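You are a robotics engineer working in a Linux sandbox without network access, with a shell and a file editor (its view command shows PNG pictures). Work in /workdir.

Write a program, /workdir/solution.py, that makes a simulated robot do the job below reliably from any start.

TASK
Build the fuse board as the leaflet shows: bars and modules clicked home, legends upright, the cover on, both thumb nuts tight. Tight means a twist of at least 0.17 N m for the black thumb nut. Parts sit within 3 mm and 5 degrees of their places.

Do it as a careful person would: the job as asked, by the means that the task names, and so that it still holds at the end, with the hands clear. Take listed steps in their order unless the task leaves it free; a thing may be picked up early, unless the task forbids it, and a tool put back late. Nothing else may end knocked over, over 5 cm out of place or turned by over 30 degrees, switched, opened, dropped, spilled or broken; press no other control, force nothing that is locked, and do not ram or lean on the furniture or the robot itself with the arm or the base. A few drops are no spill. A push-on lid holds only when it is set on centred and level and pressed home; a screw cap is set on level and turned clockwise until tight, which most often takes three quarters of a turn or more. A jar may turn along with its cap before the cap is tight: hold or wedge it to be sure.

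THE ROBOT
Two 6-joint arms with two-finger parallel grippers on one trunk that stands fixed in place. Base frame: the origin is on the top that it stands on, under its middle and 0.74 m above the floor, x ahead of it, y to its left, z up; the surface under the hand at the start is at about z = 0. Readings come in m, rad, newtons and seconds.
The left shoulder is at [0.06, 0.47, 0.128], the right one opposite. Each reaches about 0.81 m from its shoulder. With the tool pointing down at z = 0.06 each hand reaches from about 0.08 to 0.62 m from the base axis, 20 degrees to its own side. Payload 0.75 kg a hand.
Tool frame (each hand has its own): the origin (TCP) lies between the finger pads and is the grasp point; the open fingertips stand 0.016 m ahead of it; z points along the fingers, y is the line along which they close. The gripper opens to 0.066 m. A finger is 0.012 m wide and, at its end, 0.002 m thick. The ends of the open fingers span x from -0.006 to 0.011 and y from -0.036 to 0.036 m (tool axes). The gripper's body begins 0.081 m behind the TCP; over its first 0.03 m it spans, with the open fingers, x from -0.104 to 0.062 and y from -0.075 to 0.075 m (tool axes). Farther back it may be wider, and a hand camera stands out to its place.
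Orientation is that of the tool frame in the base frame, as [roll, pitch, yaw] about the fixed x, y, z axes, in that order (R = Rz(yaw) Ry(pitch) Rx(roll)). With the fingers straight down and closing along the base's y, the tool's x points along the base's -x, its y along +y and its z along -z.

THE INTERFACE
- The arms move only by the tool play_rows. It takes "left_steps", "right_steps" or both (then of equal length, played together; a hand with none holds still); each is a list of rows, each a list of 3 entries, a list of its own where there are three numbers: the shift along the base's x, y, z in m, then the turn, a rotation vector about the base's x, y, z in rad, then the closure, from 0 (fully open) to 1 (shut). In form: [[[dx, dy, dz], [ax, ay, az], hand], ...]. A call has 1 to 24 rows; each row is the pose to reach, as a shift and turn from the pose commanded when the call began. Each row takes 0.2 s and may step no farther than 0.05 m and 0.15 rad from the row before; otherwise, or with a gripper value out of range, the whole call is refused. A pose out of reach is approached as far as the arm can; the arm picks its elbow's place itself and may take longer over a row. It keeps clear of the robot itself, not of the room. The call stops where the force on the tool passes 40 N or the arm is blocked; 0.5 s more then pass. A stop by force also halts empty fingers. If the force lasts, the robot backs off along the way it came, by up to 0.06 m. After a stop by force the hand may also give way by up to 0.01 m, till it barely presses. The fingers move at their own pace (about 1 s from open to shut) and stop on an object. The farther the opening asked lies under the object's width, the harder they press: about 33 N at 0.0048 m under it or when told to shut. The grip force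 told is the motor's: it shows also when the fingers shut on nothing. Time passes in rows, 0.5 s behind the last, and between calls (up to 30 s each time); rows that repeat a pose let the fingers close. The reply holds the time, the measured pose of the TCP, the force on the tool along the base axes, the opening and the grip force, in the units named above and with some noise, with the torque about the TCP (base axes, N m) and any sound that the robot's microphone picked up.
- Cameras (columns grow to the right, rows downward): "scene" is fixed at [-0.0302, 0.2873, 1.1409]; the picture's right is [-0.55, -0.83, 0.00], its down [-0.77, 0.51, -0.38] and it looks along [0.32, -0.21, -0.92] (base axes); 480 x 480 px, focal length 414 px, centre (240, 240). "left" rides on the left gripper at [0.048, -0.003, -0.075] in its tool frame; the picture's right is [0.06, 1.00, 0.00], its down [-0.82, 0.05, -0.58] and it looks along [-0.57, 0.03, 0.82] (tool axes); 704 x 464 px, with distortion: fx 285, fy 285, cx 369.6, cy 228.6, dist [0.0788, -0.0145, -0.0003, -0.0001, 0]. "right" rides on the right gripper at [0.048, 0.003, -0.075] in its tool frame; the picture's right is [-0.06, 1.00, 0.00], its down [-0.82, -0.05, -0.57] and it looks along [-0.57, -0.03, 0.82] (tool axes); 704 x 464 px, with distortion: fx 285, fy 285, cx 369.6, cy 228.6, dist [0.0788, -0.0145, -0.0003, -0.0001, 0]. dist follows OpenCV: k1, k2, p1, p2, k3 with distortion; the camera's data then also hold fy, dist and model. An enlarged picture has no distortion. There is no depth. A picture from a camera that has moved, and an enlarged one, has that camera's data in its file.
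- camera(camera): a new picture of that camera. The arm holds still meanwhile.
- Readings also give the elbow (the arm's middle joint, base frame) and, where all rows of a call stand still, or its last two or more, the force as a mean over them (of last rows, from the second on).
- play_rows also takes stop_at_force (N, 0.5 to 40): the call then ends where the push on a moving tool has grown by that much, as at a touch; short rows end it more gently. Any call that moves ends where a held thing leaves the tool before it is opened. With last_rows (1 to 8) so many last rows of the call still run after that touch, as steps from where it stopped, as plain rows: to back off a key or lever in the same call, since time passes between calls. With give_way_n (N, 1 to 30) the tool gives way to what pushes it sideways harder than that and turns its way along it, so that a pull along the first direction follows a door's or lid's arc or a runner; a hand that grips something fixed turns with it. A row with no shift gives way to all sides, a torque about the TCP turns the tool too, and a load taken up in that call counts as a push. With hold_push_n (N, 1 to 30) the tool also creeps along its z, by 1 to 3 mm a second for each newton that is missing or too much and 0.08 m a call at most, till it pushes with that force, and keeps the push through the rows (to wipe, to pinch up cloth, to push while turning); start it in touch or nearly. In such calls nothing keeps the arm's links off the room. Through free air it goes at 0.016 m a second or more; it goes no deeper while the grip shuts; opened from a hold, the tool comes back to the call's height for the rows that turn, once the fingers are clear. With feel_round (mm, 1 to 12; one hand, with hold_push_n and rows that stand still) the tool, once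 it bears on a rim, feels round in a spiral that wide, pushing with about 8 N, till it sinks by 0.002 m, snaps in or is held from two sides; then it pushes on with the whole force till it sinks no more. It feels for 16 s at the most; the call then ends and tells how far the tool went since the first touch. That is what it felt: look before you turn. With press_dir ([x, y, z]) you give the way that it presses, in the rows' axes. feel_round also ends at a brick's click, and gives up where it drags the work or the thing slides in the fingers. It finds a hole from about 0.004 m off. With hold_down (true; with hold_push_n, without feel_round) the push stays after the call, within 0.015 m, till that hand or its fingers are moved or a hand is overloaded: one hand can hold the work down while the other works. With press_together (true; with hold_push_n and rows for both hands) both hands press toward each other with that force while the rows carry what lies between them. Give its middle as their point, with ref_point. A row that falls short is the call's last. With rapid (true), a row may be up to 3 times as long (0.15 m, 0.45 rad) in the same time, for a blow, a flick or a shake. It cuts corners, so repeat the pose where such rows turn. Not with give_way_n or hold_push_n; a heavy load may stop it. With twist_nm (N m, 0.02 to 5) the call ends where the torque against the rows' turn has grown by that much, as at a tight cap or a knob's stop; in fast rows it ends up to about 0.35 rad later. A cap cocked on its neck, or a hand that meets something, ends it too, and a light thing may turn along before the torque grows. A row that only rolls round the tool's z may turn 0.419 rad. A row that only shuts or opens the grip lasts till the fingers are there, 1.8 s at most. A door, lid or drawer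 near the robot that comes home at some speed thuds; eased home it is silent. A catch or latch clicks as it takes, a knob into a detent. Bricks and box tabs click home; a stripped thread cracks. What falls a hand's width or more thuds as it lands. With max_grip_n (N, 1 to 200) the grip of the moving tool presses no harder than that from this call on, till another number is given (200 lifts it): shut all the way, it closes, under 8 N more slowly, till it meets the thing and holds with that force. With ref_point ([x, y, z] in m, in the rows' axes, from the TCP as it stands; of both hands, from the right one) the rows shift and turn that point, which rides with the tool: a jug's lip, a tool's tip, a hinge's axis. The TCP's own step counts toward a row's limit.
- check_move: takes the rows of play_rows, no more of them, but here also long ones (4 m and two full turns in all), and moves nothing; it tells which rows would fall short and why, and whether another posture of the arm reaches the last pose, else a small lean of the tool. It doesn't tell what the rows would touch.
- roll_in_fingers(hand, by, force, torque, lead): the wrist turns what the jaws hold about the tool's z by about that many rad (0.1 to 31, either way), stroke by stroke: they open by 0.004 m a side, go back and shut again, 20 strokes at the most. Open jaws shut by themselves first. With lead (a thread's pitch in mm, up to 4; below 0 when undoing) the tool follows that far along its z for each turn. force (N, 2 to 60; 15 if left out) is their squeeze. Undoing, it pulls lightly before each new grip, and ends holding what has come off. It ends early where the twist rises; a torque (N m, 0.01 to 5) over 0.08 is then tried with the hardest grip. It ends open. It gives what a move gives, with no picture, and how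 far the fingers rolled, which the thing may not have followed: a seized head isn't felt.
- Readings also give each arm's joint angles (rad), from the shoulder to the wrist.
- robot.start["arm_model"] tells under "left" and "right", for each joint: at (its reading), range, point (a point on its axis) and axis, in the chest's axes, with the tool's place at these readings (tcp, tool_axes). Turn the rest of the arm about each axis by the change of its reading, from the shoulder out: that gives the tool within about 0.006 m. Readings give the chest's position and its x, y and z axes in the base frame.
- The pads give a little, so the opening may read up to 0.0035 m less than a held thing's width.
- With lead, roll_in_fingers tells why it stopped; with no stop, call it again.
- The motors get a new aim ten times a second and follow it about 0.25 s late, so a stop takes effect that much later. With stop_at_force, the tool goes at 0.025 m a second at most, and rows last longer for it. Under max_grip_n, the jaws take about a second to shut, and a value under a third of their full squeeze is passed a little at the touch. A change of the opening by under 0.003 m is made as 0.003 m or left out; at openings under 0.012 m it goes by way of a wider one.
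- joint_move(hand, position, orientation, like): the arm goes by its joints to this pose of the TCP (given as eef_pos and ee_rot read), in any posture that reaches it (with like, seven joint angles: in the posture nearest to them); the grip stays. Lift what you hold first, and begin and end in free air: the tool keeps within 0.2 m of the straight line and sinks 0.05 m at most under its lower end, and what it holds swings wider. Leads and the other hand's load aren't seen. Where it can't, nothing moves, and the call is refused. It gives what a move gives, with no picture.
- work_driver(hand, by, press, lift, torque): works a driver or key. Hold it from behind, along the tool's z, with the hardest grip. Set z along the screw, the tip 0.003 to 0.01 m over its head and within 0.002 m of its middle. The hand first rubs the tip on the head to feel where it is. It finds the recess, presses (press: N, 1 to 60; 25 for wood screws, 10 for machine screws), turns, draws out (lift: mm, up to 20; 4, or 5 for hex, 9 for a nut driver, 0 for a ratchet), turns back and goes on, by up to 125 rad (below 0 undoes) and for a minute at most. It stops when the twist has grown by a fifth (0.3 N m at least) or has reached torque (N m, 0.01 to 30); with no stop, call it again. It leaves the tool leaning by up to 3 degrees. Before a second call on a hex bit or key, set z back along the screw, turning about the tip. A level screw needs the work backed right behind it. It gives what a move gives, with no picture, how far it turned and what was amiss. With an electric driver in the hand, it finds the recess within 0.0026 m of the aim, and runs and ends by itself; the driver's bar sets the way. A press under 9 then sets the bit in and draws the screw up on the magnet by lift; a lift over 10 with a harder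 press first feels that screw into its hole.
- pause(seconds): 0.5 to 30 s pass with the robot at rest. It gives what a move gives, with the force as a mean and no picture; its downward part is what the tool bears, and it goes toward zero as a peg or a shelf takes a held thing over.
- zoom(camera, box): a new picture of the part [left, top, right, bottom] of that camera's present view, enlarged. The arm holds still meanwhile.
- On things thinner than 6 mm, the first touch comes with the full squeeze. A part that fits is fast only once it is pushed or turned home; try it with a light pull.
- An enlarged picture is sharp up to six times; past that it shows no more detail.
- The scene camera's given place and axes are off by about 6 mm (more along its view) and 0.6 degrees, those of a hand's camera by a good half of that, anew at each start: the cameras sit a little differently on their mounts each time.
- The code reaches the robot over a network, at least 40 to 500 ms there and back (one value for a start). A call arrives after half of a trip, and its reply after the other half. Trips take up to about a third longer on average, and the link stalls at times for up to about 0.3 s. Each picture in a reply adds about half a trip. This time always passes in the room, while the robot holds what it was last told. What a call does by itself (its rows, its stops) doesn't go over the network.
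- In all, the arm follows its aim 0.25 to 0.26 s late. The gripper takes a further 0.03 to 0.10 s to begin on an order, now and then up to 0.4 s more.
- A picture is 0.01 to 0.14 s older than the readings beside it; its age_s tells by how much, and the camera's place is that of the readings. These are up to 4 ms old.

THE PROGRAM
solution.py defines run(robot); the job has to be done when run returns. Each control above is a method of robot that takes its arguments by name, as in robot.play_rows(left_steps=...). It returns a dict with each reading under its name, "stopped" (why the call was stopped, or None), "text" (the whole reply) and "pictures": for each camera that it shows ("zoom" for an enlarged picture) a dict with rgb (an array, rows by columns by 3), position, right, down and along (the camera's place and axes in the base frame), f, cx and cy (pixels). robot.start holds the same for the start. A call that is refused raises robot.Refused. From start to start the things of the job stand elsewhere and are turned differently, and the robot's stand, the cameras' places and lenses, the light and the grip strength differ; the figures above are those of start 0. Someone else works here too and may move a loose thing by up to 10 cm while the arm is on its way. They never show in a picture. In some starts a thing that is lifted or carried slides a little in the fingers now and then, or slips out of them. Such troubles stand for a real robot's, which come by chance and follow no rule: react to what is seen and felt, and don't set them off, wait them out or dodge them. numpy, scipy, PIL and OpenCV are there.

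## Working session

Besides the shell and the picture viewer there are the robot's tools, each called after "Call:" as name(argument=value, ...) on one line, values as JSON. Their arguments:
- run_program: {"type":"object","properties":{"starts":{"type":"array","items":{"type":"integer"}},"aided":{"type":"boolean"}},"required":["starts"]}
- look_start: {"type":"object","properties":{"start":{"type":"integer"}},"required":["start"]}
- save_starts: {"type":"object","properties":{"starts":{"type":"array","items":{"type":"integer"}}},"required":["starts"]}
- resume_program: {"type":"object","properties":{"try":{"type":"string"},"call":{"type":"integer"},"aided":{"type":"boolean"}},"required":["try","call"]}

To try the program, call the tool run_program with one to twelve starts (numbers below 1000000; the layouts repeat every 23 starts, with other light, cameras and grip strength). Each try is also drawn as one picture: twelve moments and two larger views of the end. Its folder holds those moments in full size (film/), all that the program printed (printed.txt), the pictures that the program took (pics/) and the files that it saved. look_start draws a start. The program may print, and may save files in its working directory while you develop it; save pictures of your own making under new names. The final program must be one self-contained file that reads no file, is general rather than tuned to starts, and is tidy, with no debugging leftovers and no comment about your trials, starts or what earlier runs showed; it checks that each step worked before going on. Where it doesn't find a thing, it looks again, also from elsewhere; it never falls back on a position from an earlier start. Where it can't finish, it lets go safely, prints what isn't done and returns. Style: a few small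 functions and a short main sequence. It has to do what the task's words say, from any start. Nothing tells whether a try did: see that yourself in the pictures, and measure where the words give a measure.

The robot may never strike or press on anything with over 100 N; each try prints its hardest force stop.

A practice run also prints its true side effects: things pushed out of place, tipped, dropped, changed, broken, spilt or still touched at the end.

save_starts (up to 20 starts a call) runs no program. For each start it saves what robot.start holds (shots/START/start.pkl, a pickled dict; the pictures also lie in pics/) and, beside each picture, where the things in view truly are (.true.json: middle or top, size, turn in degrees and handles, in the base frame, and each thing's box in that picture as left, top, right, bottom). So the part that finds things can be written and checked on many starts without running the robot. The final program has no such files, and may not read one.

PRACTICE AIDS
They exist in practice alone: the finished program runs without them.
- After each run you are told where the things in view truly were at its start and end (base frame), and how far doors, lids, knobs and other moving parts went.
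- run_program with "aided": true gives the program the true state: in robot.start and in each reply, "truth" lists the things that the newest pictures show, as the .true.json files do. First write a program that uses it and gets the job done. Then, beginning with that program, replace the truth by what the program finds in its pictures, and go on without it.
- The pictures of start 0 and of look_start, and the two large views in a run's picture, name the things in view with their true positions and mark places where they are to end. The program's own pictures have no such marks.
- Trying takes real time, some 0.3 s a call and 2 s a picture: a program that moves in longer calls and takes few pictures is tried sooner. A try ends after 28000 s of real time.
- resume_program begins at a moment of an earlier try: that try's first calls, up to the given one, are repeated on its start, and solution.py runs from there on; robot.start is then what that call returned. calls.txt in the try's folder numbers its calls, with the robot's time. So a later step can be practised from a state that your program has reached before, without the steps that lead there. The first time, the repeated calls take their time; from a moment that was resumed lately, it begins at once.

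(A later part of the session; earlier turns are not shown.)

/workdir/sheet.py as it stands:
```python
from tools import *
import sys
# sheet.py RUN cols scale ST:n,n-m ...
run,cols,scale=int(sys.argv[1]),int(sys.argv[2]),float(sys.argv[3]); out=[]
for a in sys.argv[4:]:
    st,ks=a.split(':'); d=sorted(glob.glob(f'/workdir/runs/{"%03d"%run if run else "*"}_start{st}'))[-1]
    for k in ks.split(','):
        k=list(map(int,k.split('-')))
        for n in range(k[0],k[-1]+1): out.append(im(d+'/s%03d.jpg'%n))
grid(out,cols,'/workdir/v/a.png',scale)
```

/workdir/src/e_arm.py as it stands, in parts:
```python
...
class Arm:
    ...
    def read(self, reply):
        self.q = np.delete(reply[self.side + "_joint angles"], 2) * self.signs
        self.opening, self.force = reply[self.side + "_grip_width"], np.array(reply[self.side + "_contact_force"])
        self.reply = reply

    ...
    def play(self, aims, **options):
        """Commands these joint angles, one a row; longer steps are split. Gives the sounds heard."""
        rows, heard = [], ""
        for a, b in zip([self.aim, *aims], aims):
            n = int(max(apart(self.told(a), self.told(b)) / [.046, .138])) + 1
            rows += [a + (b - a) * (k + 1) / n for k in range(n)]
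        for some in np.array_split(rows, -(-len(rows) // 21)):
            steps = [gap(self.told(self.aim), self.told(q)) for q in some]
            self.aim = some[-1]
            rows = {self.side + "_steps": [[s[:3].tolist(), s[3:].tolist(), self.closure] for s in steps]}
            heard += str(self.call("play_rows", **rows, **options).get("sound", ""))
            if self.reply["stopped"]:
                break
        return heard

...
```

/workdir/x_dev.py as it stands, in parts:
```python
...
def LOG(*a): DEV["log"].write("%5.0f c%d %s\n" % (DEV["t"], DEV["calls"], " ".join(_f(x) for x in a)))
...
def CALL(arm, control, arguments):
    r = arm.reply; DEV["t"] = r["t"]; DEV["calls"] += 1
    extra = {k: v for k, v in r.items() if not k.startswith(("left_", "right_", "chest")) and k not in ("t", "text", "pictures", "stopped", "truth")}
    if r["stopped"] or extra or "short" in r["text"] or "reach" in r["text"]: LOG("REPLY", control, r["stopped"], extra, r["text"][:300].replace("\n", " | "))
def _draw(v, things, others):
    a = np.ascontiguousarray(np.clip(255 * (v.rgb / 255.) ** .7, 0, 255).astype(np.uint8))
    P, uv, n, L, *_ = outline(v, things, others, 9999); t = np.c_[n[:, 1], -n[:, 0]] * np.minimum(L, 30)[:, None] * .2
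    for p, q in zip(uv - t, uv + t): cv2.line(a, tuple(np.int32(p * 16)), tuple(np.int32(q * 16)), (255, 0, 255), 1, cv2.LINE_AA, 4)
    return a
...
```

```bash
cd /workdir && cut -c1-330 runs/012_start3/log.txt | grep -v '=> ' ; echo; sed -n '/=====/,$p' runs/012_start6/log.txt | cut -c1-200 | grep -v ' cal '
```

```text
    3 c2 REPLY play_rows None {"right joints allow a turn about the tool's z of": [2.793, -3.142]} t: 3.2 | left_eef_pos: [0.3478, 0.0582, 0.2198] | left_ee_rot: [3.129, -0.01, 3.138] | left_contact_force: [2.9, -4.3, 2.1] | left_ft_torque: [0.13, 0.04, 0.02] | left_grip_width: 0.0659 | left_grasp_force: 0.0 | left_joint angles:
    6 c4 REPLY play_rows None {"left joints allow a turn about the tool's z of": [4.189, -1.745]} t: 5.7 | left_eef_pos: [0.3257, 0.0805, 0.2977] | left_ee_rot: [-2.991, -0.187, -2.911] | left_contact_force: [0.0, -1.0, -3.0] | left_ft_torque: [-0.1, -0.13, 0.07] | left_grip_width: 0.0659 | left_grasp_force: 0.1 | left_joint ang
    6 c4 mount 0.39 [0.86 2.2 1.6]
    6 c4 cal left 0.56 [0.22 0.05 -0.01 -0.02 0.04 -0.00]
   13 c5 REPLY play_rows None {"left joints allow a turn about the tool's z of": [2.967, -2.967]} t: 13.2 | left_eef_pos: [0.2796, 0.0742, 0.1627] | left_ee_rot: [2.978, 0.098, 1.946] | left_contact_force: [3.6, -6.9, 1.2] | left_ft_torque: [0.1, 0.13, 0.05] | left_grip_width: 0.0659 | left_grasp_force: 0.1 | left_joint angles: 
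   13 c5 mount 0.38 [0.00 0.01 0.01]
   13 c5 cal left 0.56 [-2.0 2.5 1.9 -1.9 -0.61 -0.83]
   13 c5 #1 align 0.56
   13 c5 cal left 0.59 [0.04 0.07 0.06 -0.04 0.00 -0.04]
   16 c6 REPLY play_rows None {"left joints allow a turn about the tool's z of": [1.745, -4.189]} t: 16.3 | left_eef_pos: [0.3087, 0.0718, 0.1611] | left_ee_rot: [3.093, 0.03, 0.908] | left_contact_force: [-2.7, 4.7, -1.1] | left_ft_torque: [-0.14, -0.12, -0.01] | left_grip_width: 0.0659 | left_grasp_force: 0.0 | left_joint angl
   16 c6 mount 0.39 [0.01 0.01 -0.01]
   16 c6 cal left 0.59 [-1.3 1.2 -0.23 0.19 -0.21 -0.04]
   16 c6 #2 align 0.59
   16 c6 cal left 0.59 [-0.03 0.10 -0.05 -0.01 -0.00 -0.00]
   20 c7 REPLY play_rows None {"left joints allow a turn about the tool's z of": [3.142, -2.793]} t: 19.5 | left_eef_pos: [0.2931, 0.0655, 0.161] | left_ee_rot: [3.089, 0.047, 2.175] | left_contact_force: [-1.5, 2.2, -1.2] | left_ft_torque: [-0.14, -0.06, -0.01] | left_grip_width: 0.0659 | left_grasp_force: 0.0 | left_joint angl
   22 c8 REPLY play_rows None {"left joints allow a turn about the tool's z of": [4.363, -1.571]} t: 22.3 | left_eef_pos: [0.2773, 0.0612, 0.1624] | left_ee_rot: [3.136, 0.12, -2.948] | left_contact_force: [-1.8, 3.1, -1.3] | left_ft_torque: [-0.05, 0.01, -0.04] | left_grip_width: 0.0659 | left_grasp_force: 0.1 | left_joint angl
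   22 c8 mount 0.40 [-0.01 0.00 0.03]
   22 c8 cal left 0.59 [0.14 -0.55 0.38 -0.28 0.19 -0.12]
   22 c8 #3 align 0.59
   22 c8 cal left 0.59 [-0.01 -0.04 0.07 -0.04 0.03 -0.03]
   26 c9 REPLY play_rows None {"left joints allow a turn about the tool's z of": [3.142, -2.967]} t: 26.4 | left_eef_pos: [0.2678, 0.4376, 0.2993] | left_ee_rot: [-3.133, -0.075, 3.098] | left_contact_force: [3.2, -0.6, 2.1] | left_ft_torque: [0.02, -0.18, 0.03] | left_grip_width: 0.0659 | left_grasp_force: 0.0 | left_joint angl
   30 c10 REPLY play_rows None {"right joints allow a turn about the tool's z of": [1.92, -4.014]} t: 29.9 | left_eef_pos: [0.2673, 0.4377, 0.299] | left_ee_rot: [-3.133, -0.077, 3.098] | left_contact_force: [2.9, -0.9, 2.1] | left_ft_torque: [0.04, -0.16, 0.01] | left_grip_width: 0.0659 | left_grasp_force: 0.1 | left_joint angl
   30 c10 mount 0.45 [0.93 2.9 2.7]
   30 c10 cal right 0.51 [0.11 -0.12 -0.14 0.04 0.04 0.00]
   41 c11 REPLY play_rows None {"right joints allow a turn about the tool's z of": [2.967, -2.967]} t: 41.0 | left_eef_pos: [0.2661, 0.438, 0.2985] | left_ee_rot: [-3.133, -0.08, 3.1] | left_contact_force: [1.5, 0.2, 1.0] | left_ft_torque: [-0.01, -0.08, 0.02] | left_grip_width: 0.0659 | left_grasp_force: 0.1 | left_joint angles
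   41 c11 mount 0.44 [0.02 0.01 -0.10]
   41 c11 cal right 0.58 [0.49 0.56 0.21 -0.32 0.08 0.02]
   41 c11 #4 align 0.58
   41 c11 cal right 0.58 [0.02 0.01 0.01 -0.01 0.01 0.01]
   44 c12 REPLY play_rows None {"right joints allow a turn about the tool's z of": [4.189, -1.745]} t: 44.0 | left_eef_pos: [0.2659, 0.438, 0.2984] | left_ee_rot: [-3.131, -0.08, 3.1] | left_contact_force: [1.4, -0.5, 1.3] | left_ft_torque: [0.01, 0.0, 0.02] | left_grip_width: 0.0659 | left_grasp_force: 0.1 | left_joint angles: 
   44 c12 mount 0.44 [0.01 -0.00 -0.02]
   44 c12 cal right 0.58 [-0.11 -0.63 0.83 0.32 0.12 -0.15]
   44 c12 #5 align 0.58
   44 c12 cal right 0.58 [0.04 -0.01 0.12 0.00 0.02 -0.03]
   47 c13 REPLY play_rows None {"right joints allow a turn about the tool's z of": [2.793, -3.142]} t: 47.3 | left_eef_pos: [0.2657, 0.438, 0.2984] | left_ee_rot: [-3.131, -0.08, 3.1] | left_contact_force: [1.4, -0.5, 0.8] | left_ft_torque: [-0.01, -0.05, 0.04] | left_grip_width: 0.0659 | left_grasp_force: 0.0 | left_joint angle
   50 c14 REPLY play_rows None {"right joints allow a turn about the tool's z of": [1.571, -4.363]} t: 50.1 | left_eef_pos: [0.2656, 0.4381, 0.2984] | left_ee_rot: [-3.131, -0.08, 3.1] | left_contact_force: [1.6, -1.2, 0.5] | left_ft_torque: [0.01, -0.08, -0.01] | left_grip_width: 0.0659 | left_grasp_force: 0.0 | left_joint angl
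   50 c14 mount 0.44 [-0.00 -0.01 0.03]
   50 c14 cal right 0.56 [0.71 -0.44 0.00 -0.00 0.06 -0.07]
   50 c14 #6 align 0.56
   50 c14 cal right 0.56 [0.06 -0.07 -0.02 0.00 0.00 -0.01]
   50 c14 box [309.1 35.1 9.0] [-0.00 -0.00 -91.6]
   53 c15 REPLY play_rows None {"right joints allow a turn about the tool's z of": [2.094, -3.84]} t: 53.1 | left_eef_pos: [0.2656, 0.4382, 0.2984] | left_ee_rot: [-3.131, -0.08, 3.1] | left_contact_force: [0.9, -0.2, 1.4] | left_ft_torque: [0.03, -0.01, 0.04] | left_grip_width: 0.0659 | left_grasp_force: 0.1 | left_joint angles
   53 c15 cal right 0.59 [-0.43 -0.62 -0.26 -0.06 -0.04 0.08]
   55 c16 REPLY play_rows None {"right joints allow a turn about the tool's z of": [2.094, -3.84]} t: 54.8 | left_eef_pos: [0.2655, 0.4382, 0.2984] | left_ee_rot: [-3.131, -0.08, 3.1] | left_contact_force: [1.1, -0.5, 0.9] | left_ft_torque: [0.03, -0.05, 0.0] | left_grip_width: 0.0659 | left_grasp_force: 0.1 | left_joint angles:
   55 c16 cal right 0.51 [-0.03 -0.42 0.68 0.02 0.01 0.11]
   57 c17 REPLY play_rows None {"right joints allow a turn about the tool's z of": [1.92, -4.189]} t: 56.6 | left_eef_pos: [0.2655, 0.4382, 0.2984] | left_ee_rot: [-3.131, -0.08, 3.1] | left_contact_force: [-0.4, 0.2, 0.0] | left_ft_torque: [0.02, -0.03, 0.03] | left_grip_width: 0.0659 | left_grasp_force: 0.1 | left_joint angles
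   57 c17 cal right 0.58 [-0.04 -0.65 0.26 0.02 -0.15 -0.08]
   59 c18 REPLY play_rows None {"right joints allow a turn about the tool's z of": [2.269, -3.665]} t: 58.9 | left_eef_pos: [0.2654, 0.4382, 0.2985] | left_ee_rot: [-3.131, -0.08, 3.1] | left_contact_force: [0.6, -0.2, 0.0] | left_ft_torque: [0.03, -0.05, -0.02] | left_grip_width: 0.0659 | left_grasp_force: 0.2 | left_joint angl
   61 c19 REPLY play_rows None {"right joints allow a turn about the tool's z of": [2.618, -3.316]} t: 60.9 | left_eef_pos: [0.2654, 0.4382, 0.2985] | left_ee_rot: [-3.131, -0.08, 3.1] | left_contact_force: [1.4, -0.5, 0.3] | left_ft_torque: [0.03, 0.01, 0.02] | left_grip_width: 0.0659 | left_grasp_force: 0.1 | left_joint angles
   62 c20 REPLY play_rows None {"right joints allow a turn about the tool's z of": [2.618, -3.491]} t: 62.5 | left_eef_pos: [0.2654, 0.4382, 0.2985] | left_ee_rot: [-3.131, -0.08, 3.1] | left_contact_force: [0.4, 0.5, 0.3] | left_ft_torque: [0.01, 0.0, 0.02] | left_grip_width: 0.0659 | left_grasp_force: 0.2 | left_joint angles: 
   64 c21 REPLY play_rows None {"right joints allow a turn about the tool's z of": [2.793, -3.142]} t: 64.5 | left_eef_pos: [0.2653, 0.4382, 0.2985] | left_ee_rot: [-3.131, -0.08, 3.1] | left_contact_force: [-0.2, 0.0, -0.6] | left_ft_torque: [-0.04, -0.02, 0.01] | left_grip_width: 0.0659 | left_grasp_force: 0.1 | left_joint ang
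   67 c22 REPLY play_rows None {"left joints allow a turn about the tool's z of": [3.84, -2.094]} t: 67.1 | left_eef_pos: [0.4329, 0.1828, 0.2855] | left_ee_rot: [-2.941, -0.105, -2.965] | left_contact_force: [-6.9, 3.3, -3.3] | left_ft_torque: [0.09, 0.04, -0.02] | left_grip_width: 0.0659 | left_grasp_force: 0.1 | left_joint an
   67 c22 cal left 0.55 [1.2 -0.18 -0.42 0.11 -0.10 0.10]
   69 c23 REPLY play_rows None {"left joints allow a turn about the tool's z of": [3.665, -2.269]} t: 68.7 | left_eef_pos: [0.3217, 0.1702, 0.2954] | left_ee_rot: [-3.047, -0.192, 3.08] | left_contact_force: [5.5, -5.8, 3.5] | left_ft_torque: [-0.15, -0.08, 0.02] | left_grip_width: 0.0659 | left_grasp_force: 0.1 | left_joint ang
   69 c23 cal left 0.54 [0.91 0.13 -0.93 0.14 0.14 0.17]
   71 c24 REPLY play_rows None {"left joints allow a turn about the tool's z of": [4.014, -1.92]} t: 70.6 | left_eef_pos: [0.196, 0.1588, 0.2975] | left_ee_rot: [3.107, -0.271, 3.107] | left_contact_force: [2.4, -5.1, 3.2] | left_ft_torque: [-0.05, -0.05, 0.03] | left_grip_width: 0.0659 | left_grasp_force: 0.0 | left_joint angle
   71 c24 cal left 0.59 [0.53 -0.15 -0.09 -0.12 0.13 -0.01]
   73 c25 REPLY play_rows None {"left joints allow a turn about the tool's z of": [3.665, -2.443]} t: 72.9 | left_eef_pos: [0.1882, 0.3439, 0.2997] | left_ee_rot: [3.128, -0.296, 3.091] | left_contact_force: [2.7, -2.8, 3.0] | left_ft_torque: [-0.13, -0.11, 0.05] | left_grip_width: 0.0659 | left_grasp_force: 0.1 | left_joint ang
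   75 c26 REPLY play_rows None {"left joints allow a turn about the tool's z of": [3.142, -2.793]} t: 74.8 | left_eef_pos: [0.3339, 0.3911, 0.3011] | left_ee_rot: [-3.127, -0.29, 3.101] | left_contact_force: [-4.4, 1.1, -4.4] | left_ft_torque: [-0.09, -0.15, -0.03] | left_grip_width: 0.0659 | left_grasp_force: 0.0 | left_joint a
   75 c26 cal left 0.57 [-0.20 0.09 -0.29 0.10 0.04 -0.02]
   76 c27 REPLY play_rows None {"left joints allow a turn about the tool's z of": [3.316, -2.618]} t: 76.5 | left_eef_pos: [0.44, 0.4115, 0.2992] | left_ee_rot: [-3.072, -0.157, -2.943] | left_contact_force: [-6.2, 0.8, -3.2] | left_ft_torque: [0.08, 0.1, -0.02] | left_grip_width: 0.0659 | left_grasp_force: 0.2 | left_joint angl
   76 c27 #18 search
   76 c27 ===== grommet 0 104
   76 c27 pick grommet left 3.9 [-4.0 0.00 25.0] [0.00 0.00 -1.0] 0.02
  104 c28 REPLY play_rows None {"left joints allow a turn about the tool's z of": [2.094, -3.84]} t: 104.1 | left_eef_pos: [0.427, 0.2623, 0.1175] | left_ee_rot: [-3.107, -0.103, 1.791] | left_contact_force: [1.4, -0.1, 2.4] | left_ft_torque: [0.09, 0.15, 0.02] | left_grip_width: 0.0659 | left_grasp_force: 0.0 | left_joint angle
  104 c28 #19 part grommet 0.41 0.93 [-0.30 -1.6 0.25 -3.8 1.8 -0.94]
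  106 c29 REPLY play_rows None {"left joints allow a turn about the tool's z of": [2.094, -3.84]} t: 106.0 | left_eef_pos: [0.4269, 0.2624, 0.1171] | left_ee_rot: [-3.105, -0.105, 1.784] | left_contact_force: [0.0, -0.2, 1.2] | left_mean force: [0.23, -0.31, 1.74] | left_ft_torque: [0.05, 0.0, -0.02] | left_grip_width: 0.0186 | 
  108 c30 REPLY play_rows None {"left joints allow a turn about the tool's z of": [2.094, -3.84]} t: 107.8 | left_eef_pos: [0.428, 0.2603, 0.063] | left_ee_rot: [-3.088, -0.037, 1.767] | left_contact_force: [0.4, -0.7, 1.7] | left_ft_torque: [0.1, 0.13, 0.01] | left_grip_width: 0.0186 | left_grasp_force: 0.1 | left_joint angles:
  108 c30 #20 part grommet 0.44 0.93 [0.37 0.01 -0.23 -0.14 -0.08 0.05]
  110 c31 REPLY play_rows None {"left joints allow a turn about the tool's z of": [2.094, -3.84]} t: 109.9 | left_eef_pos: [0.4267, 0.2611, 0.0362] | left_ee_rot: [-3.08, -0.033, 1.764] | left_contact_force: [0.4, -0.8, 2.6] | left_ft_torque: [0.09, 0.11, -0.03] | left_grip_width: 0.0186 | left_grasp_force: 0.1 | left_joint angl
  111 c32 REPLY play_rows None {"left joints allow a turn about the tool's z of": [2.094, -3.84]} t: 110.7 | left_eef_pos: [0.428, 0.26, 0.0345] | left_ee_rot: [-3.079, -0.028, 1.775] | left_contact_force: [-5.1, 2.7, 1.0] | left_ft_torque: [0.07, 0.07, -0.03] | left_grip_width: 0.0186 | left_grasp_force: 0.0 | left_joint angles
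  111 c32 at grasp [-0.20 -0.50 -0.65 -0.22 0.18 0.24]
  112 c33 REPLY play_rows None {"left joints allow a turn about the tool's z of": [2.094, -3.84]} t: 111.7 | left_eef_pos: [0.4283, 0.2598, 0.0346] | left_ee_rot: [-3.078, -0.024, 1.781] | left_contact_force: [-2.6, 2.3, 2.2] | left_mean force: [-3.88, 1.98, 2.25] | left_ft_torque: [0.12, 0.1, 0.02] | left_grip_width: 0.0103 | l
  112 c33 width 10.3 12.0
  113 c34 REPLY play_rows None {"left joints allow a turn about the tool's z of": [2.094, -3.84]} t: 113.3 | left_eef_pos: [0.4306, 0.2595, 0.0643] | left_ee_rot: [-3.096, -0.014, 1.782] | left_contact_force: [0.7, -0.4, -3.2] | left_ft_torque: [-0.08, -0.13, -0.01] | left_grip_width: 0.0103 | left_grasp_force: 32.9 | left_joint
  116 c35 REPLY play_rows None {"left joints allow a turn about the tool's z of": [2.094, -3.84]} t: 115.8 | left_eef_pos: [0.4014, 0.1343, 0.1308] | left_ee_rot: [-3.081, -0.028, 1.504] | left_contact_force: [1.1, -0.2, 0.8] | left_ft_torque: [0.08, 0.14, -0.02] | left_grip_width: 0.0103 | left_grasp_force: 33.7 | left_joint an
  116 c35 cal left 0.51 [-0.45 0.48 -0.57 0.09 0.00 -0.14]
  116 c35 #21 load grommet 0.55 [-0.18 0.15 1.1 0.22 -0.98 -0.10]
  118 c36 REPLY play_rows None {"left joints allow a turn about the tool's z of": [2.094, -3.84]} t: 117.7 | left_eef_pos: [0.4003, 0.1375, 0.0811] | left_ee_rot: [-3.086, -0.042, 1.515] | left_contact_force: [0.8, -0.3, 2.3] | left_ft_torque: [0.08, 0.14, 0.0] | left_grip_width: 0.0103 | left_grasp_force: 33.5 | left_joint angl
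  118 c36 cal left 0.51 [-0.60 -0.45 -0.65 0.05 0.09 -0.03]
  118 c36 #22 load grommet 0.57 [-0.14 0.15 0.16 -0.30 -0.07 -0.02]
  118 c36 servo 42.0 [-0.61 0.96 -0.53 -0.34 -0.35 0.11] 0.97
  119 c37 REPLY play_rows None {"left joints allow a turn about the tool's z of": [2.094, -3.84]} t: 119.2 | left_eef_pos: [0.4012, 0.1382, 0.0701] | left_ee_rot: [-3.073, -0.062, 1.51] | left_contact_force: [-6.0, 4.8, -0.6] | left_ft_torque: [0.05, 0.14, 0.04] | left_grip_width: 0.0103 | left_grasp_force: 33.2 | left_joint ang
  120 c38 REPLY play_rows None {"left joints allow a turn about the tool's z of": [2.094, -3.84]} t: 120.0 | left_eef_pos: [0.4016, 0.1356, 0.0707] | left_ee_rot: [-3.079, -0.047, 1.511] | left_contact_force: [3.2, -3.5, -1.9] | left_ft_torque: [0.16, 0.1, 0.0] | left_grip_width: 0.0103 | left_grasp_force: 32.6 | left_joint angl
  120 c38 cal left 0.51 [0.40 0.33 1.6 -0.18 -0.13 -0.09]
  120 c38 #23 load grommet 0.59 [0.08 -0.13 -0.08 0.20 0.14 0.15]
  120 c38 servo 32.0 [0.30 -1.0 0.20 -0.11 0.14 -0.20] 1.1
  121 c39 REPLY play_rows None {"left joints allow a turn about the tool's z of": [2.094, -3.84]} t: 121.2 | left_eef_pos: [0.4028, 0.1367, 0.0711] | left_ee_rot: [-3.091, -0.047, 1.519] | left_contact_force: [4.8, -5.5, -1.0] | left_ft_torque: [0.03, 0.05, 0.01] | left_grip_width: 0.0103 | left_grasp_force: 33.1 | left_joint an
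  122 c40 REPLY play_rows None {"left joints allow a turn about the tool's z of": [2.094, -3.84]} t: 122.0 | left_eef_pos: [0.3992, 0.1364, 0.0701] | left_ee_rot: [-3.08, -0.047, 1.515] | left_contact_force: [0.7, -0.1, 1.7] | left_ft_torque: [0.05, -0.01, -0.01] | left_grip_width: 0.0103 | left_grasp_force: 33.0 | left_joint an
< truncated lines 90-225 >
...== grommet 0 102
   79 c27 pick grommet left 0.63 [4.0 0.00 25.0] [0.00 0.00 -1.0] 0.03
  105 c28 REPLY play_rows None {"left joints allow a turn about the tool's z of": [1.92, -4.014]} t: 105.3 | left_eef_pos: [0.4761, 0.2428, 0.1245] | left_ee_rot: [3.096, -0.029, 1.551] | left_contact
  105 c28 #19 part grommet 0.45 0.89 [-0.48 -0.60 -0.60 -0.52 0.37 0.00]
  107 c29 REPLY play_rows None {"left joints allow a turn about the tool's z of": [1.92, -4.014]} t: 107.0 | left_eef_pos: [0.4758, 0.2433, 0.1235] | left_ee_rot: [3.098, -0.033, 1.552] | left_contact
  109 c30 REPLY play_rows None {"left joints allow a turn about the tool's z of": [1.92, -4.014]} t: 109.0 | left_eef_pos: [0.4753, 0.24, 0.0624] | left_ee_rot: [3.108, -0.021, 1.55] | left_contact_fo
  109 c30 #20 part grommet 0.45 0.87 [-0.35 0.54 -0.55 0.21 0.06 0.04]
  111 c31 REPLY play_rows None {"left joints allow a turn about the tool's z of": [1.92, -4.014]} t: 111.1 | left_eef_pos: [0.4749, 0.2405, 0.0345] | left_ee_rot: [3.108, -0.019, 1.549] | left_contact
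  112 c32 REPLY play_rows None {"left joints allow a turn about the tool's z of": [1.92, -4.014]} t: 112.0 | left_eef_pos: [0.4752, 0.2421, 0.0335] | left_ee_rot: [3.11, -0.019, 1.55] | left_contact_f
  112 c32 at grasp [0.03 0.21 -0.47 -0.01 -0.08 0.06]
  113 c33 REPLY play_rows None {"left joints allow a turn about the tool's z of": [1.92, -4.014]} t: 113.2 | left_eef_pos: [0.4753, 0.2424, 0.0331] | left_ee_rot: [3.108, -0.021, 1.549] | left_contact
  113 c33 width 10.2 12.0
  115 c34 REPLY play_rows None {"left joints allow a turn about the tool's z of": [1.92, -4.014]} t: 114.9 | left_eef_pos: [0.4745, 0.2437, 0.0558] | left_ee_rot: [3.112, -0.023, 1.546] | left_contact
  117 c35 REPLY play_rows None {"left joints allow a turn about the tool's z of": [2.269, -3.665]} t: 117.4 | left_eef_pos: [0.3984, 0.122, 0.1302] | left_ee_rot: [3.101, -0.008, 1.559] | left_contact
  117 c35 #21 load grommet 0.50 [-2.5 0.11 0.42 -0.02 -2.8 0.53]
  120 c36 REPLY play_rows None {"left joints allow a turn about the tool's z of": [2.269, -3.665]} t: 119.6 | left_eef_pos: [0.3999, 0.126, 0.0808] | left_ee_rot: [3.105, -0.059, 1.562] | left_contact
  120 c36 #22 load grommet 0.49 [0.08 0.01 0.14 0.20 0.66 -0.25]
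  120 c36 servo 42.0 [1.1 1.3 0.54 0.77 -0.09 0.22] 1.3
  121 c37 REPLY play_rows None {"left joints allow a turn about the tool's z of": [2.269, -3.665]} t: 121.2 | left_eef_pos: [0.3987, 0.1252, 0.0698] | left_ee_rot: [3.11, -0.052, 1.551] | left_contact
  122 c38 REPLY play_rows None {"left joints allow a turn about the tool's z of": [2.269, -3.665]} t: 122.1 | left_eef_pos: [0.3998, 0.1245, 0.071] | left_ee_rot: [3.1, -0.044, 1.562] | left_contact_f
  122 c38 #23 load grommet 0.48 [-0.55 0.06 0.46 -0.06 -0.43 -0.03]
  122 c38 servo 32.0 [1.4 -0.75 0.57 -0.59 -0.31 0.28] 1.4
  123 c39 REPLY play_rows None {"left joints allow a turn about the tool's z of": [2.269, -3.665]} t: 123.3 | left_eef_pos: [0.3979, 0.1247, 0.069] | left_ee_rot: [3.103, -0.056, 1.557] | left_contact
  124 c40 REPLY play_rows None {"left joints allow a turn about the tool's z of": [2.269, -3.665]} t: 124.1 | left_eef_pos: [0.3978, 0.125, 0.0682] | left_ee_rot: [3.105, -0.056, 1.555] | left_contact
  124 c40 #24 load grommet 0.48 [0.50 0.03 -0.40 -0.05 0.60 -0.14]
  124 c40 servo 30.0 [-0.85 0.37 0.18 0.65 -0.03 0.01] 0.85
  125 c41 REPLY play_rows None {"left joints allow a turn about the tool's z of": [2.269, -3.665]} t: 125.3 | left_eef_pos: [0.3988, 0.1256, 0.0672] | left_ee_rot: [3.108, -0.047, 1.557] | left_contac
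  126 c42 REPLY play_rows None {"left joints allow a turn about the tool's z of": [2.269, -3.665]} t: 126.2 | left_eef_pos: [0.3985, 0.1257, 0.0675] | left_ee_rot: [3.108, -0.047, 1.557] | left_contac
  126 c42 #25 load grommet 0.45 [-0.68 0.04 0.27 -0.05 -1.9 -0.05]
  126 c42 servo 29.0 [-0.16 0.17 0.00 -1.7 0.08 0.15] 0.20
  128 c43 REPLY play_rows None {"left joints allow a turn about the tool's z of": [2.269, -3.665]} t: 128.2 | left_eef_pos: [0.3984, 0.1249, 0.0594] | left_ee_rot: [3.114, -0.073, 1.56] | left_contact
  128 c43 in 21.0 [0.05 -0.15 21.8 -0.30 0.35 0.27] [-3.0 5.3 -0.50] 
  128 c43 #26 load grommet 0.47 [-0.18 0.11 0.21 -0.24 0.06 -0.02]
  128 c43 seen [-0.11 0.03 20.8 -0.19 0.15 0.37]
  131 c44 REPLY play_rows None {"left joints allow a turn about the tool's z of": [2.269, -3.665]} t: 131.3 | left_eef_pos: [0.3985, 0.1235, 0.0414] | left_ee_rot: [3.11, -0.072, 1.555] | left_contact
  131 c44 in 0.00 [0.22 -0.76 2.1 -0.08 -0.14 0.19] [-1.3 1.9 6.5] 
  131 c44 #27 load grommet 0.46 [0.04 0.02 -0.19 -0.06 -0.30 -0.10]
  131 c44 seen [-0.06 -1.3 2.9 -0.46 -0.14 0.29]
  134 c45 REPLY play_rows None {"left joints allow a turn about the tool's z of": [2.269, -3.665]} t: 133.9 | left_eef_pos: [0.3984, 0.1234, 0.0402] | left_ee_rot: [3.11, -0.073, 1.552] | left_contact
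  135 c46 REPLY play_rows None {"left joints allow a turn about the tool's z of": [2.269, -3.665]} t: 134.8 | left_eef_pos: [0.3984, 0.1234, 0.0403] | left_ee_rot: [3.109, -0.075, 1.552] | left_contac
  135 c46 pushed 8 [-0.65 -1.6 2.0 -0.38 -0.13 0.04] 
  135 c46 #28 load grommet 0.48 [-0.17 -0.01 0.12 -0.01 -0.35 0.08]
  135 c46 seen [0.03 -1.4 1.9 -0.73 -0.22 0.03]
  137 c47 REPLY play_rows None {"left joints allow a turn about the tool's z of": [2.269, -3.665]} t: 137.4 | left_eef_pos: [0.3984, 0.1233, 0.0395] | left_ee_rot: [3.107, -0.078, 1.552] | left_contac
  138 c48 REPLY play_rows None {"left joints allow a turn about the tool's z of": [2.269, -3.665]} t: 138.2 | left_eef_pos: [0.3983, 0.1233, 0.0396] | left_ee_rot: [3.107, -0.078, 1.552] | left_contac
  138 c48 pushed 16 [0.26 -1.2 1.6 -0.47 -0.43 0.01] 
  138 c48 #29 load grommet 0.48 [-0.20 -0.01 -0.03 0.02 -0.59 0.06]
  138 c48 seen [0.08 -1.5 1.3 -1.0 -0.40 -0.04]
  141 c49 REPLY play_rows None {"left joints allow a turn about the tool's z of": [2.269, -3.665]} t: 140.8 | left_eef_pos: [0.3982, 0.1231, 0.0388] | left_ee_rot: [3.107, -0.094, 1.552] | left_contac
  142 c50 REPLY play_rows None {"left joints allow a turn about the tool's z of": [2.269, -3.665]} t: 141.6 | left_eef_pos: [0.3982, 0.1232, 0.0388] | left_ee_rot: [3.105, -0.096, 1.552] | left_contac
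  142 c50 pushed 24 [-0.42 -0.81 -0.05 -0.06 -0.41 -0.08] 
  142 c50 #30 load grommet 0.51 [1.1 -0.02 1.5 0.07 2.3 -0.04]
  142 c50 seen [0.05 -0.00 -1.0 2.2 -0.34 -0.02]
  143 c51 REPLY play_rows None {"left joints allow a turn about the tool's z of": [2.269, -3.665]} t: 142.8 | left_eef_pos: [0.3982, 0.1232, 0.0388] | left_ee_rot: [3.105, -0.096, 1.552] | left_contac
  144 c52 REPLY play_rows None {"left joints allow a turn about the tool's z of": [2.269, -3.665]} t: 143.9 | left_eef_pos: [0.3985, 0.1234, 0.0389] | left_ee_rot: [3.103, -0.096, 1.553] | left_contac
  145 c53 REPLY play_rows None {"left joints allow a turn about the tool's z of": [2.269, -3.665]} t: 145.3 | left_eef_pos: [0.3988, 0.1214, 0.0697] | left_ee_rot: [3.102, -0.098, 1.559] | left_contac
  145 c53 #31 part grommet 0.28 0.87 [-0.11 0.79 2.6 2.6 -0.11 0.03]
  145 c53 left [-0.11 0.79 2.6 2.6 -0.11 0.03]
  145 c53 ===== black breaker 0 181
  145 c53 pick black breaker right 20.0 [-0.34 0.00 69.3] [-0.34 0.00 -0.94] 0.06
  151 c54 REPLY play_rows None {"left joints allow a turn about the tool's z of": [3.142, -2.793]} t: 150.9 | left_eef_pos: [0.2859, 0.4337, 0.3003] | left_ee_rot: [3.112, 0.016, 3.129] | left_contact
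  155 c55 REPLY play_rows None {"right joints allow a turn about the tool's z of": [4.538, -1.396]} t: 155.0 | left_eef_pos: [0.2854, 0.4338, 0.3] | left_ee_rot: [3.112, 0.014, 3.129] | left_contact_f
  155 c55 #32 part black breaker 0.63 0.88 [-0.82 0.85 1.7 0.20 -0.19 -0.22]
  157 c56 REPLY play_rows None {"right joints allow a turn about the tool's z of": [4.538, -1.396]} t: 157.1 | left_eef_pos: [0.2853, 0.4338, 0.3001] | left_ee_rot: [3.112, 0.014, 3.129] | left_contac
  158 c57 REPLY play_rows None {"right joints allow a turn about the tool's z of": [4.538, -1.396]} t: 158.3 | left_eef_pos: [0.2851, 0.4338, 0.3] | left_ee_rot: [3.112, 0.014, 3.131] | left_contact_f
  158 c57 #33 part black breaker 0.62 0.89 [0.23 -0.19 -1.3 -0.01 -0.05 0.02]
  160 c58 REPLY play_rows None {"right joints allow a turn about the tool's z of": [4.538, -1.396]} t: 160.5 | left_eef_pos: [0.285, 0.4338, 0.3] | left_ee_rot: [3.112, 0.012, 3.135] | left_contact_fo
  161 c59 REPLY play_rows None {"right joints allow a turn about the tool's z of": [4.538, -1.396]} t: 161.4 | left_eef_pos: [0.2849, 0.4338, 0.3] | left_ee_rot: [3.112, 0.012, 3.135] | left_contact_f
  161 c59 at grasp [0.17 -0.44 -0.69 -0.05 0.20 -0.24]
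  163 c60 REPLY play_rows None {"right joints allow a turn about the tool's z of": [4.538, -1.396]} t: 163.4 | left_eef_pos: [0.2848, 0.4339, 0.3001] | left_ee_rot: [3.112, 0.012, 3.135] | left_contac
  163 c60 width 44.2 45.0
  165 c61 REPLY play_rows None {"right joints allow a turn about the tool's z of": [4.538, -1.396]} t: 165.0 | left_eef_pos: [0.2849, 0.4341, 0.3] | left_ee_rot: [3.112, 0.012, 3.136] | left_contact_f
  169 c62 REPLY play_rows None {"right joints allow a turn about the tool's z of": [3.491, -2.443]} t: 169.2 | left_eef_pos: [0.2847, 0.4342, 0.3001] | left_ee_rot: [3.112, 0.012, 3.136] | left_contac
  169 c62 #34 load black breaker 0.50 [-0.58 -0.30 -0.80 0.17 -0.38 -0.10]
  172 c63 REPLY play_rows None {"right joints allow a turn about the tool's z of": [3.491, -2.443]} t: 171.8 | left_eef_pos: [0.2846, 0.4342, 0.3001] | left_ee_rot: [3.112, 0.012, 3.136] | left_contac
  172 c63 #35 load black breaker 0.45 [-1.9 0.01 0.28 -0.10 -2.3 -0.01]
  172 c63 servo 22.0 [0.41 -0.29 -6.3 1.7 0.41 -0.33] 0.52
  173 c64 REPLY play_rows None {"right joints allow a turn about the tool's z of": [3.491, -2.443]} t: 173.3 | left_eef_pos: [0.2846, 0.4342, 0.3001] | left_ee_rot: [3.112, 0.012, 3.136] | left_contac
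  174 c65 REPLY play_rows None {"right joints allow a turn about the tool's z of": [3.491, -2.443]} t: 174.1 | left_eef_pos: [0.2846, 0.4342, 0.3001] | left_ee_rot: [3.112, 0.012, 3.136] | left_contac
  174 c65 #36 load black breaker 0.44 [0.02 -0.10 -0.18 0.09 -0.06 0.02]
  174 c65 servo 12.0 [-0.80 0.26 0.23 -0.07 -0.27 0.19] 0.83
  175 c66 REPLY play_rows None {"right joints allow a turn about the tool's z of": [3.491, -2.443]} t: 175.3 | left_eef_pos: [0.2845, 0.4342, 0.3001] | left_ee_rot: [3.112, 0.012, 3.136] | left_contac
  176 c67 REPLY play_rows None {"right joints allow a turn about the tool's z of": [3.491, -2.443]} t: 176.3 | left_eef_pos: [0.2845, 0.4342, 0.3002] | left_ee_rot: [3.112, 0.012, 3.136] | left_contac
  176 c67 #37 load black breaker 0.43 [-0.03 -0.30 0.20 0.30 0.06 0.09]
  176 c67 servo 10.0 [1.7 -0.39 -1.8 -0.16 -0.16 -0.29] 1.7
  178 c68 REPLY play_rows None {"right joints allow a turn about the tool's z of": [3.491, -2.443]} t: 177.6 | left_eef_pos: [0.2845, 0.4342, 0.3002] | left_ee_rot: [3.112, 0.012, 3.136] | left_contac
  178 c69 REPLY play_rows None {"right joints allow a turn about the tool's z of": [3.491, -2.443]} t: 178.5 | left_eef_pos: [0.2844, 0.4342, 0.3002] | left_ee_rot: [3.112, 0.012, 3.136] | left_contac
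  178 c69 #38 load black breaker 0.43 [0.01 0.01 -0.01 -0.00 0.00 -0.00]
  178 c69 servo 9.0 [0.27 -2.7 -2.3 -0.50 0.19 -0.00] 2.7
  180 c70 REPLY play_rows None {"right joints allow a turn about the tool's z of": [3.491, -2.443]} t: 179.7 | left_eef_pos: [0.2844, 0.4342, 0.3002] | left_ee_rot: [3.112, 0.012, 3.136] | left_contac
  180 c70 #39 load black breaker 0.44 [-0.00 0.09 0.02 -0.10 0.01 -0.04]
  180 c70 servo 8.0 [-0.02 0.25 -0.41 0.02 -0.01 0.13] 0.35
  182 c71 REPLY play_rows None {"right joints allow a turn about the tool's z of": [3.491, -2.443]} t: 181.5 | left_eef_pos: [0.2844, 0.4343, 0.3002] | left_ee_rot: [3.112, 0.012, 3.136] | left_contac
  182 c71 in 1.0 [0.15 -1.1 0.37 -0.20 -0.01 -0.12] [-1.8 -5.3 -0.10] 
  182 c71 #40 load black breaker 0.44 [-0.01 0.02 0.02 0.01 0.00 0.01]
  182 c71 seen [-0.27 -0.88 0.46 -0.17 0.00 -0.01]
  183 c72 REPLY play_rows None {"right joints allow a turn about the tool's z of": [3.491, -2.443]} t: 182.7 | left_eef_pos: [0.2844, 0.4343, 0.3002] | left_ee_rot: [3.112, 0.012, 3.136] | left_contac
  183 c72 in 0.00 [-0.07 0.40 1.4 0.14 -0.06 0.06] [0.40 1.2 1.1] 
  183 c72 #41 load black breaker 0.44 [0.00 0.22 0.02 -0.23 0.02 -0.05]
  183 c72 seen [-0.51 -0.04 0.51 0.03 0.22 0.09]
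  185 c73 REPLY play_rows None {"right joints allow a turn about the tool's z of": [3.491, -2.443]} t: 185.4 | left_eef_pos: [0.2842, 0.4343, 0.3003] | left_ee_rot: [3.112, 0.012, 3.136] | left_contac
  186 c74 REPLY play_rows None {"right joints allow a turn about the tool's z of": [3.491, -2.443]} t: 186.2 | left_eef_pos: [0.2842, 0.4343, 0.3003] | left_ee_rot: [3.112, 0.012, 3.136] | left_contac
  186 c74 pushed 8 [-0.25 -0.07 0.51 0.03 0.22 0.09] 
  186 c74 #42 load black breaker 0.44 [0.01 0.21 -0.05 -0.20 -0.01 -0.07]
  186 c74 seen [-0.52 0.64 1.5 0.15 0.30 0.31]
  189 c75 REPLY play_rows None {"right joints allow a turn about the tool's z of": [3.491, -2.443], 'heard': 'snap'} t: 188.8 | left_eef_pos: [0.2841, 0.4343, 0.3003] | left_ee_rot: [3.112, 0.012, 3.1
  190 c76 REPLY play_rows None {"right joints allow a turn about the tool's z of": [3.491, -2.443]} t: 189.7 | left_eef_pos: [0.2841, 0.4343, 0.3003] | left_ee_rot: [3.112, 0.012, 3.136] | left_contac
  190 c76 pushed 16 [-0.86 1.5 0.85 0.40 0.13 0.46] 
  190 c76 #43 load black breaker 0.45 [-1.4 -0.06 0.48 0.12 -1.6 0.18]
  190 c76 seen [-0.38 2.2 0.25 1.9 0.09 0.12]
  192 c77 REPLY play_rows None {"right joints allow a turn about the tool's z of": [3.491, -2.443]} t: 192.3 | left_eef_pos: [0.2841, 0.4343, 0.3004] | left_ee_rot: [3.112, 0.012, 3.136] | left_contac
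  193 c78 REPLY play_rows None {"right joints allow a turn about the tool's z of": [3.491, -2.443]} t: 193.3 | left_eef_pos: [0.2841, 0.4343, 0.3004] | left_ee_rot: [3.112, 0.012, 3.136] | left_contac
  193 c78 pushed 24 [0.73 0.41 0.38 0.40 0.12 0.02] 
  193 c78 #44 load black breaker 0.44 [-0.82 -0.08 -0.14 0.00 -0.93 -0.03]
  193 c78 seen [-0.34 2.0 0.57 1.3 0.17 0.15]
  195 c79 REPLY play_rows None {"right joints allow a turn about the tool's z of": [3.491, -2.443]} t: 194.6 | left_eef_pos: [0.2841, 0.4343, 0.3004] | left_ee_rot: [3.112, 0.012, 3.136] | left_contac
  196 c80 REPLY play_rows None {"right joints allow a turn about the tool's z of": [3.491, -2.443]} t: 196.1 | left_eef_pos: [0.284, 0.4343, 0.3004] | left_ee_rot: [3.112, 0.012, 3.136] | left_contact
  197 c81 REPLY play_rows None {"right joints allow a turn about the tool's z of": [3.491, -2.443]} t: 197.3 | left_eef_pos: [0.284, 0.4343, 0.3004] | left_ee_rot: [3.112, 0.012, 3.136] | left_contact
  197 c81 #45 part black breaker 0.50 0.87 [-0.14 0.43 -0.18 -1.1 -0.11 -0.03]
  197 c81 left [-0.14 0.43 -0.18 -1.1 -0.11 -0.03]
```

```bash
cd /workdir && python - <<'E'
p='x_dev.py'; s=open(p).read()
a=s.index('    extra = {k'); b=s.index('def _draw')
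s=s[:a]+'''    rest = " | ".join(l for l in r["text"].split("\\n") if not l.startswith(("left_", "right_", "chest", "t:", "left joints", "right joints", "heard")) and l.strip())
    if r["stopped"] or r.get("heard") or rest: LOG("REPLY", control, r["stopped"], r.get("heard", ""), rest[:260])
'''+s[b:]
open(p,'w').write(s)
p='src/e_arm.py'; s=open(p).read(); s=s.replace('.get("sound", "")','.get("heard", "")'); open(p,'w').write(s)
E
cat > lg.sh <<'E'
#!/bin/bash
# lg.sh RUN START [from-regex] [exclude-regex]
d=$(ls -d /workdir/runs/$(printf %03d $1)_start$2); sed -n "/${3:-=====}/,\$p" $d/log.txt | grep -v " cal \|REPLY.*eef_pos\|REPLY.*joints allow${4:+\\|$4}" | cut -c1-${W:-170}
E
chmod +x lg.sh; ./lg.sh 12 3 '=== black'; grep -h heard runs/012*/log.txt | cut -c1-12; python sheet.py 12 3 .6 6:19,20,25,30,31,33,39,44 3:44
```

```text
  146 c57 ===== black breaker 0 179
  146 c57 pick black breaker right 19.8 [-0.34 0.00 69.3] [-0.34 0.00 -0.94] 0.06
  156 c59 #34 part black breaker 0.63 0.60 [-1.2 0.79 -0.61 0.25 -0.08 -0.27]
  158 c61 #35 part black breaker 0.63 0.45 [0.31 -0.26 -0.94 0.16 -0.11 -0.03]
  161 c63 at grasp [1.7 0.63 0.85 0.11 -0.05 0.14]
  163 c64 width 44.3 45.0
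  169 c66 #36 load black breaker 0.46 [-0.29 0.25 0.21 -0.19 -2.3 0.33]
  171 c67 #37 load black breaker 0.46 [0.00 -0.21 -0.07 0.19 -0.01 0.03]
  171 c67 servo 22.0 [4.2 -4.0 -5.5 -0.49 -0.36 -0.19] 4.2
  173 c69 #38 load black breaker 0.47 [-0.01 -0.06 0.17 0.07 0.06 0.01]
  173 c69 servo 12.0 [-0.51 -0.52 -2.9 -0.21 0.17 -0.49] 0.87
  175 c71 #39 load black breaker 0.48 [-0.00 0.02 -0.01 -0.03 -0.00 -0.03]
  175 c71 servo 10.0 [0.17 1.5 0.43 0.38 -0.18 0.11] 1.5
  177 c73 #40 load black breaker 0.47 [-0.00 0.31 -0.07 -0.29 -0.03 -0.05]
  177 c73 servo 9.0 [-1.5 -0.40 -0.82 -0.12 0.42 0.34] 1.5
  179 c75 #41 load black breaker 0.48 [0.00 -0.11 -0.01 0.05 0.00 0.00]
  179 c75 servo 8.0 [1.9 -3.1 -0.01 -0.40 0.14 -0.32] 3.4
  181 c77 #42 load black breaker 0.47 [0.00 0.15 -0.01 -0.11 -0.00 -0.04]
  181 c77 servo 8.0 [-0.17 0.75 -1.1 0.12 0.35 0.02] 0.76
  183 c78 in 1.0 [2.4 1.7 6.0 0.77 -0.39 -0.03] [1.0 1.0 9.5] 
  183 c78 #43 load black breaker 0.47 [-1.2 -0.22 0.44 0.22 -1.3 0.08]
  183 c78 seen [3.1 3.5 5.3 1.9 -0.55 -0.15]
  184 c79 in 0.00 [2.7 1.2 3.8 0.94 -0.01 -0.36] [-3.6 -7.1 -0.70] 
  184 c79 #44 load black breaker 0.47 [-0.00 -0.01 -0.01 0.00 -0.01 -0.01]
  184 c79 seen [3.0 3.0 5.3 1.1 -0.18 -0.34]
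  188 c81 pushed 8 [2.7 2.3 7.9 0.63 -0.08 -0.79] 
  188 c81 #45 load black breaker 0.46 [-0.01 -0.09 0.08 0.09 0.02 0.03]
  188 c81 seen [2.7 2.3 6.8 0.50 -0.05 -0.87]
  191 c83 pushed 16 [3.8 1.2 4.9 0.75 0.07 -1.2] 
  191 c83 #46 load black breaker 0.47 [-0.01 0.17 -0.14 -0.20 -0.06 -0.04]
  191 c83 seen [3.5 2.2 5.2 0.82 0.27 -1.0]
  195 c85 pushed 24 [4.4 1.4 5.9 0.87 0.20 -1.3] 
  195 c85 #47 load black breaker 0.46 [-0.40 0.61 -0.17 -0.60 -0.40 0.07]
  195 c85 seen [3.8 3.0 6.0 1.3 0.72 -1.2]
  198 c88 #48 part black breaker 0.26 0.48 [-0.23 3.1 2.6 0.44 1.1 -7.2]
  198 c88 left [-0.23 3.1 2.6 0.44 1.1 -7.2]
  240 c76 RE
  189 c75 RE
```

View /workdir/v/a.png

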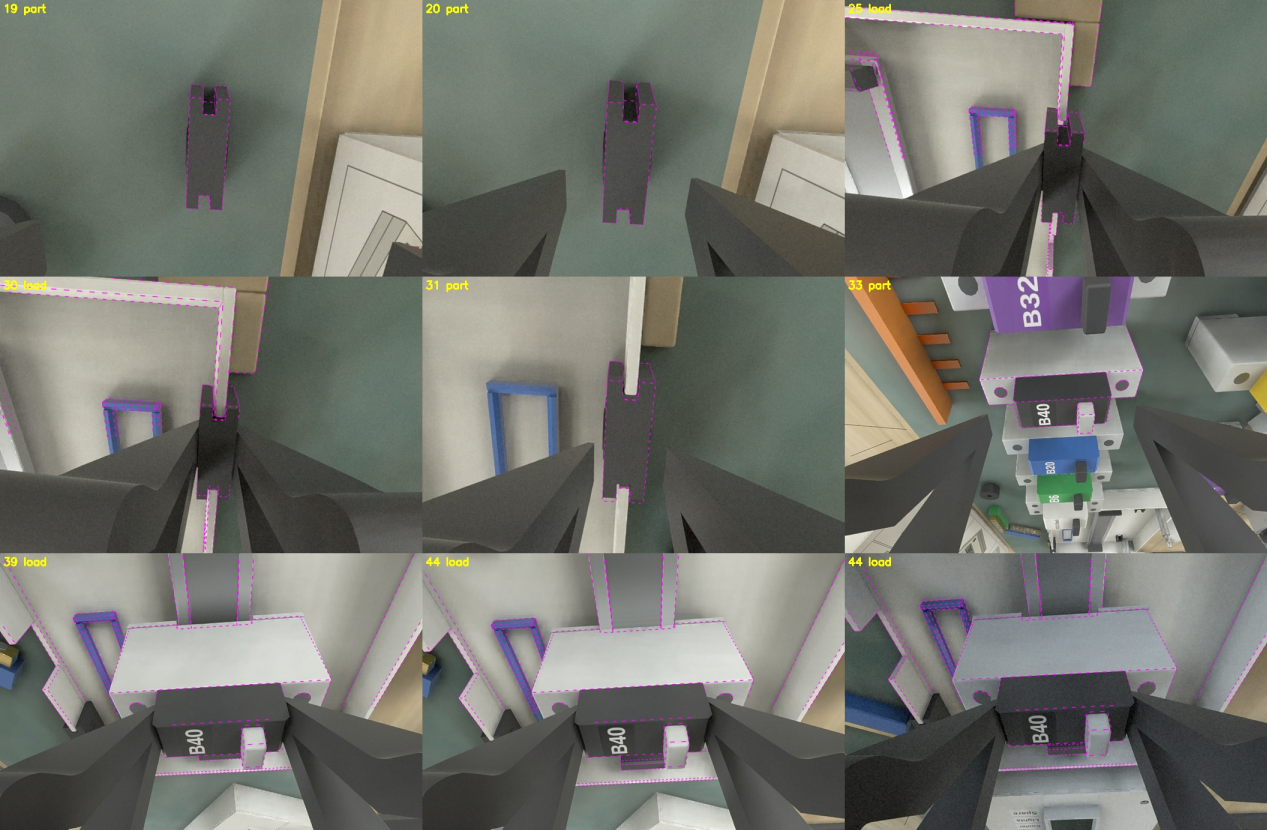

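```bash
cd /workdir && grep ' cal \|#.* load' runs/012_start3/log.txt | sed -n '/#2[1-9]/,$p' | grep -B1 '#2[1-6]\|#3[6-9]\|#4[0-2]' | grep cal | cut -c1-90; python sheet.py 12 2 1 3:36,37 6:25,30
```

```text
  118 c36 cal left 0.51 [-0.60 -0.45 -0.65 0.05 0.09 -0.03]
  120 c38 cal left 0.51 [0.40 0.33 1.6 -0.18 -0.13 -0.09]
  122 c40 cal left 0.52 [-0.63 -0.18 -1.1 0.18 -0.06 -0.05]
  124 c42 cal left 0.51 [0.22 0.86 0.08 0.09 -0.03 0.10]
  126 c44 cal left 0.51 [-0.33 -0.22 -0.52 0.12 0.08 -0.04]
  169 c66 cal right 0.60 [0.66 0.23 -0.79 -0.01 0.03 -0.07]
  171 c67 cal right 0.56 [0.24 0.47 0.91 0.16 -0.00 0.07]
  173 c69 cal right 0.57 [-0.52 0.30 -1.00 0.03 0.03 0.03]
  175 c71 cal right 0.57 [-0.26 -0.42 -0.34 -0.12 0.01 0.06]
  177 c73 cal right 0.57 [-0.09 0.42 -0.29 0.05 0.02 0.05]
  179 c75 cal right 0.57 [1.3 -0.40 0.63 0.13 -0.01 -0.11]
  181 c77 cal right 0.57 [-0.85 0.54 -0.07 0.08 0.00 0.08]
```

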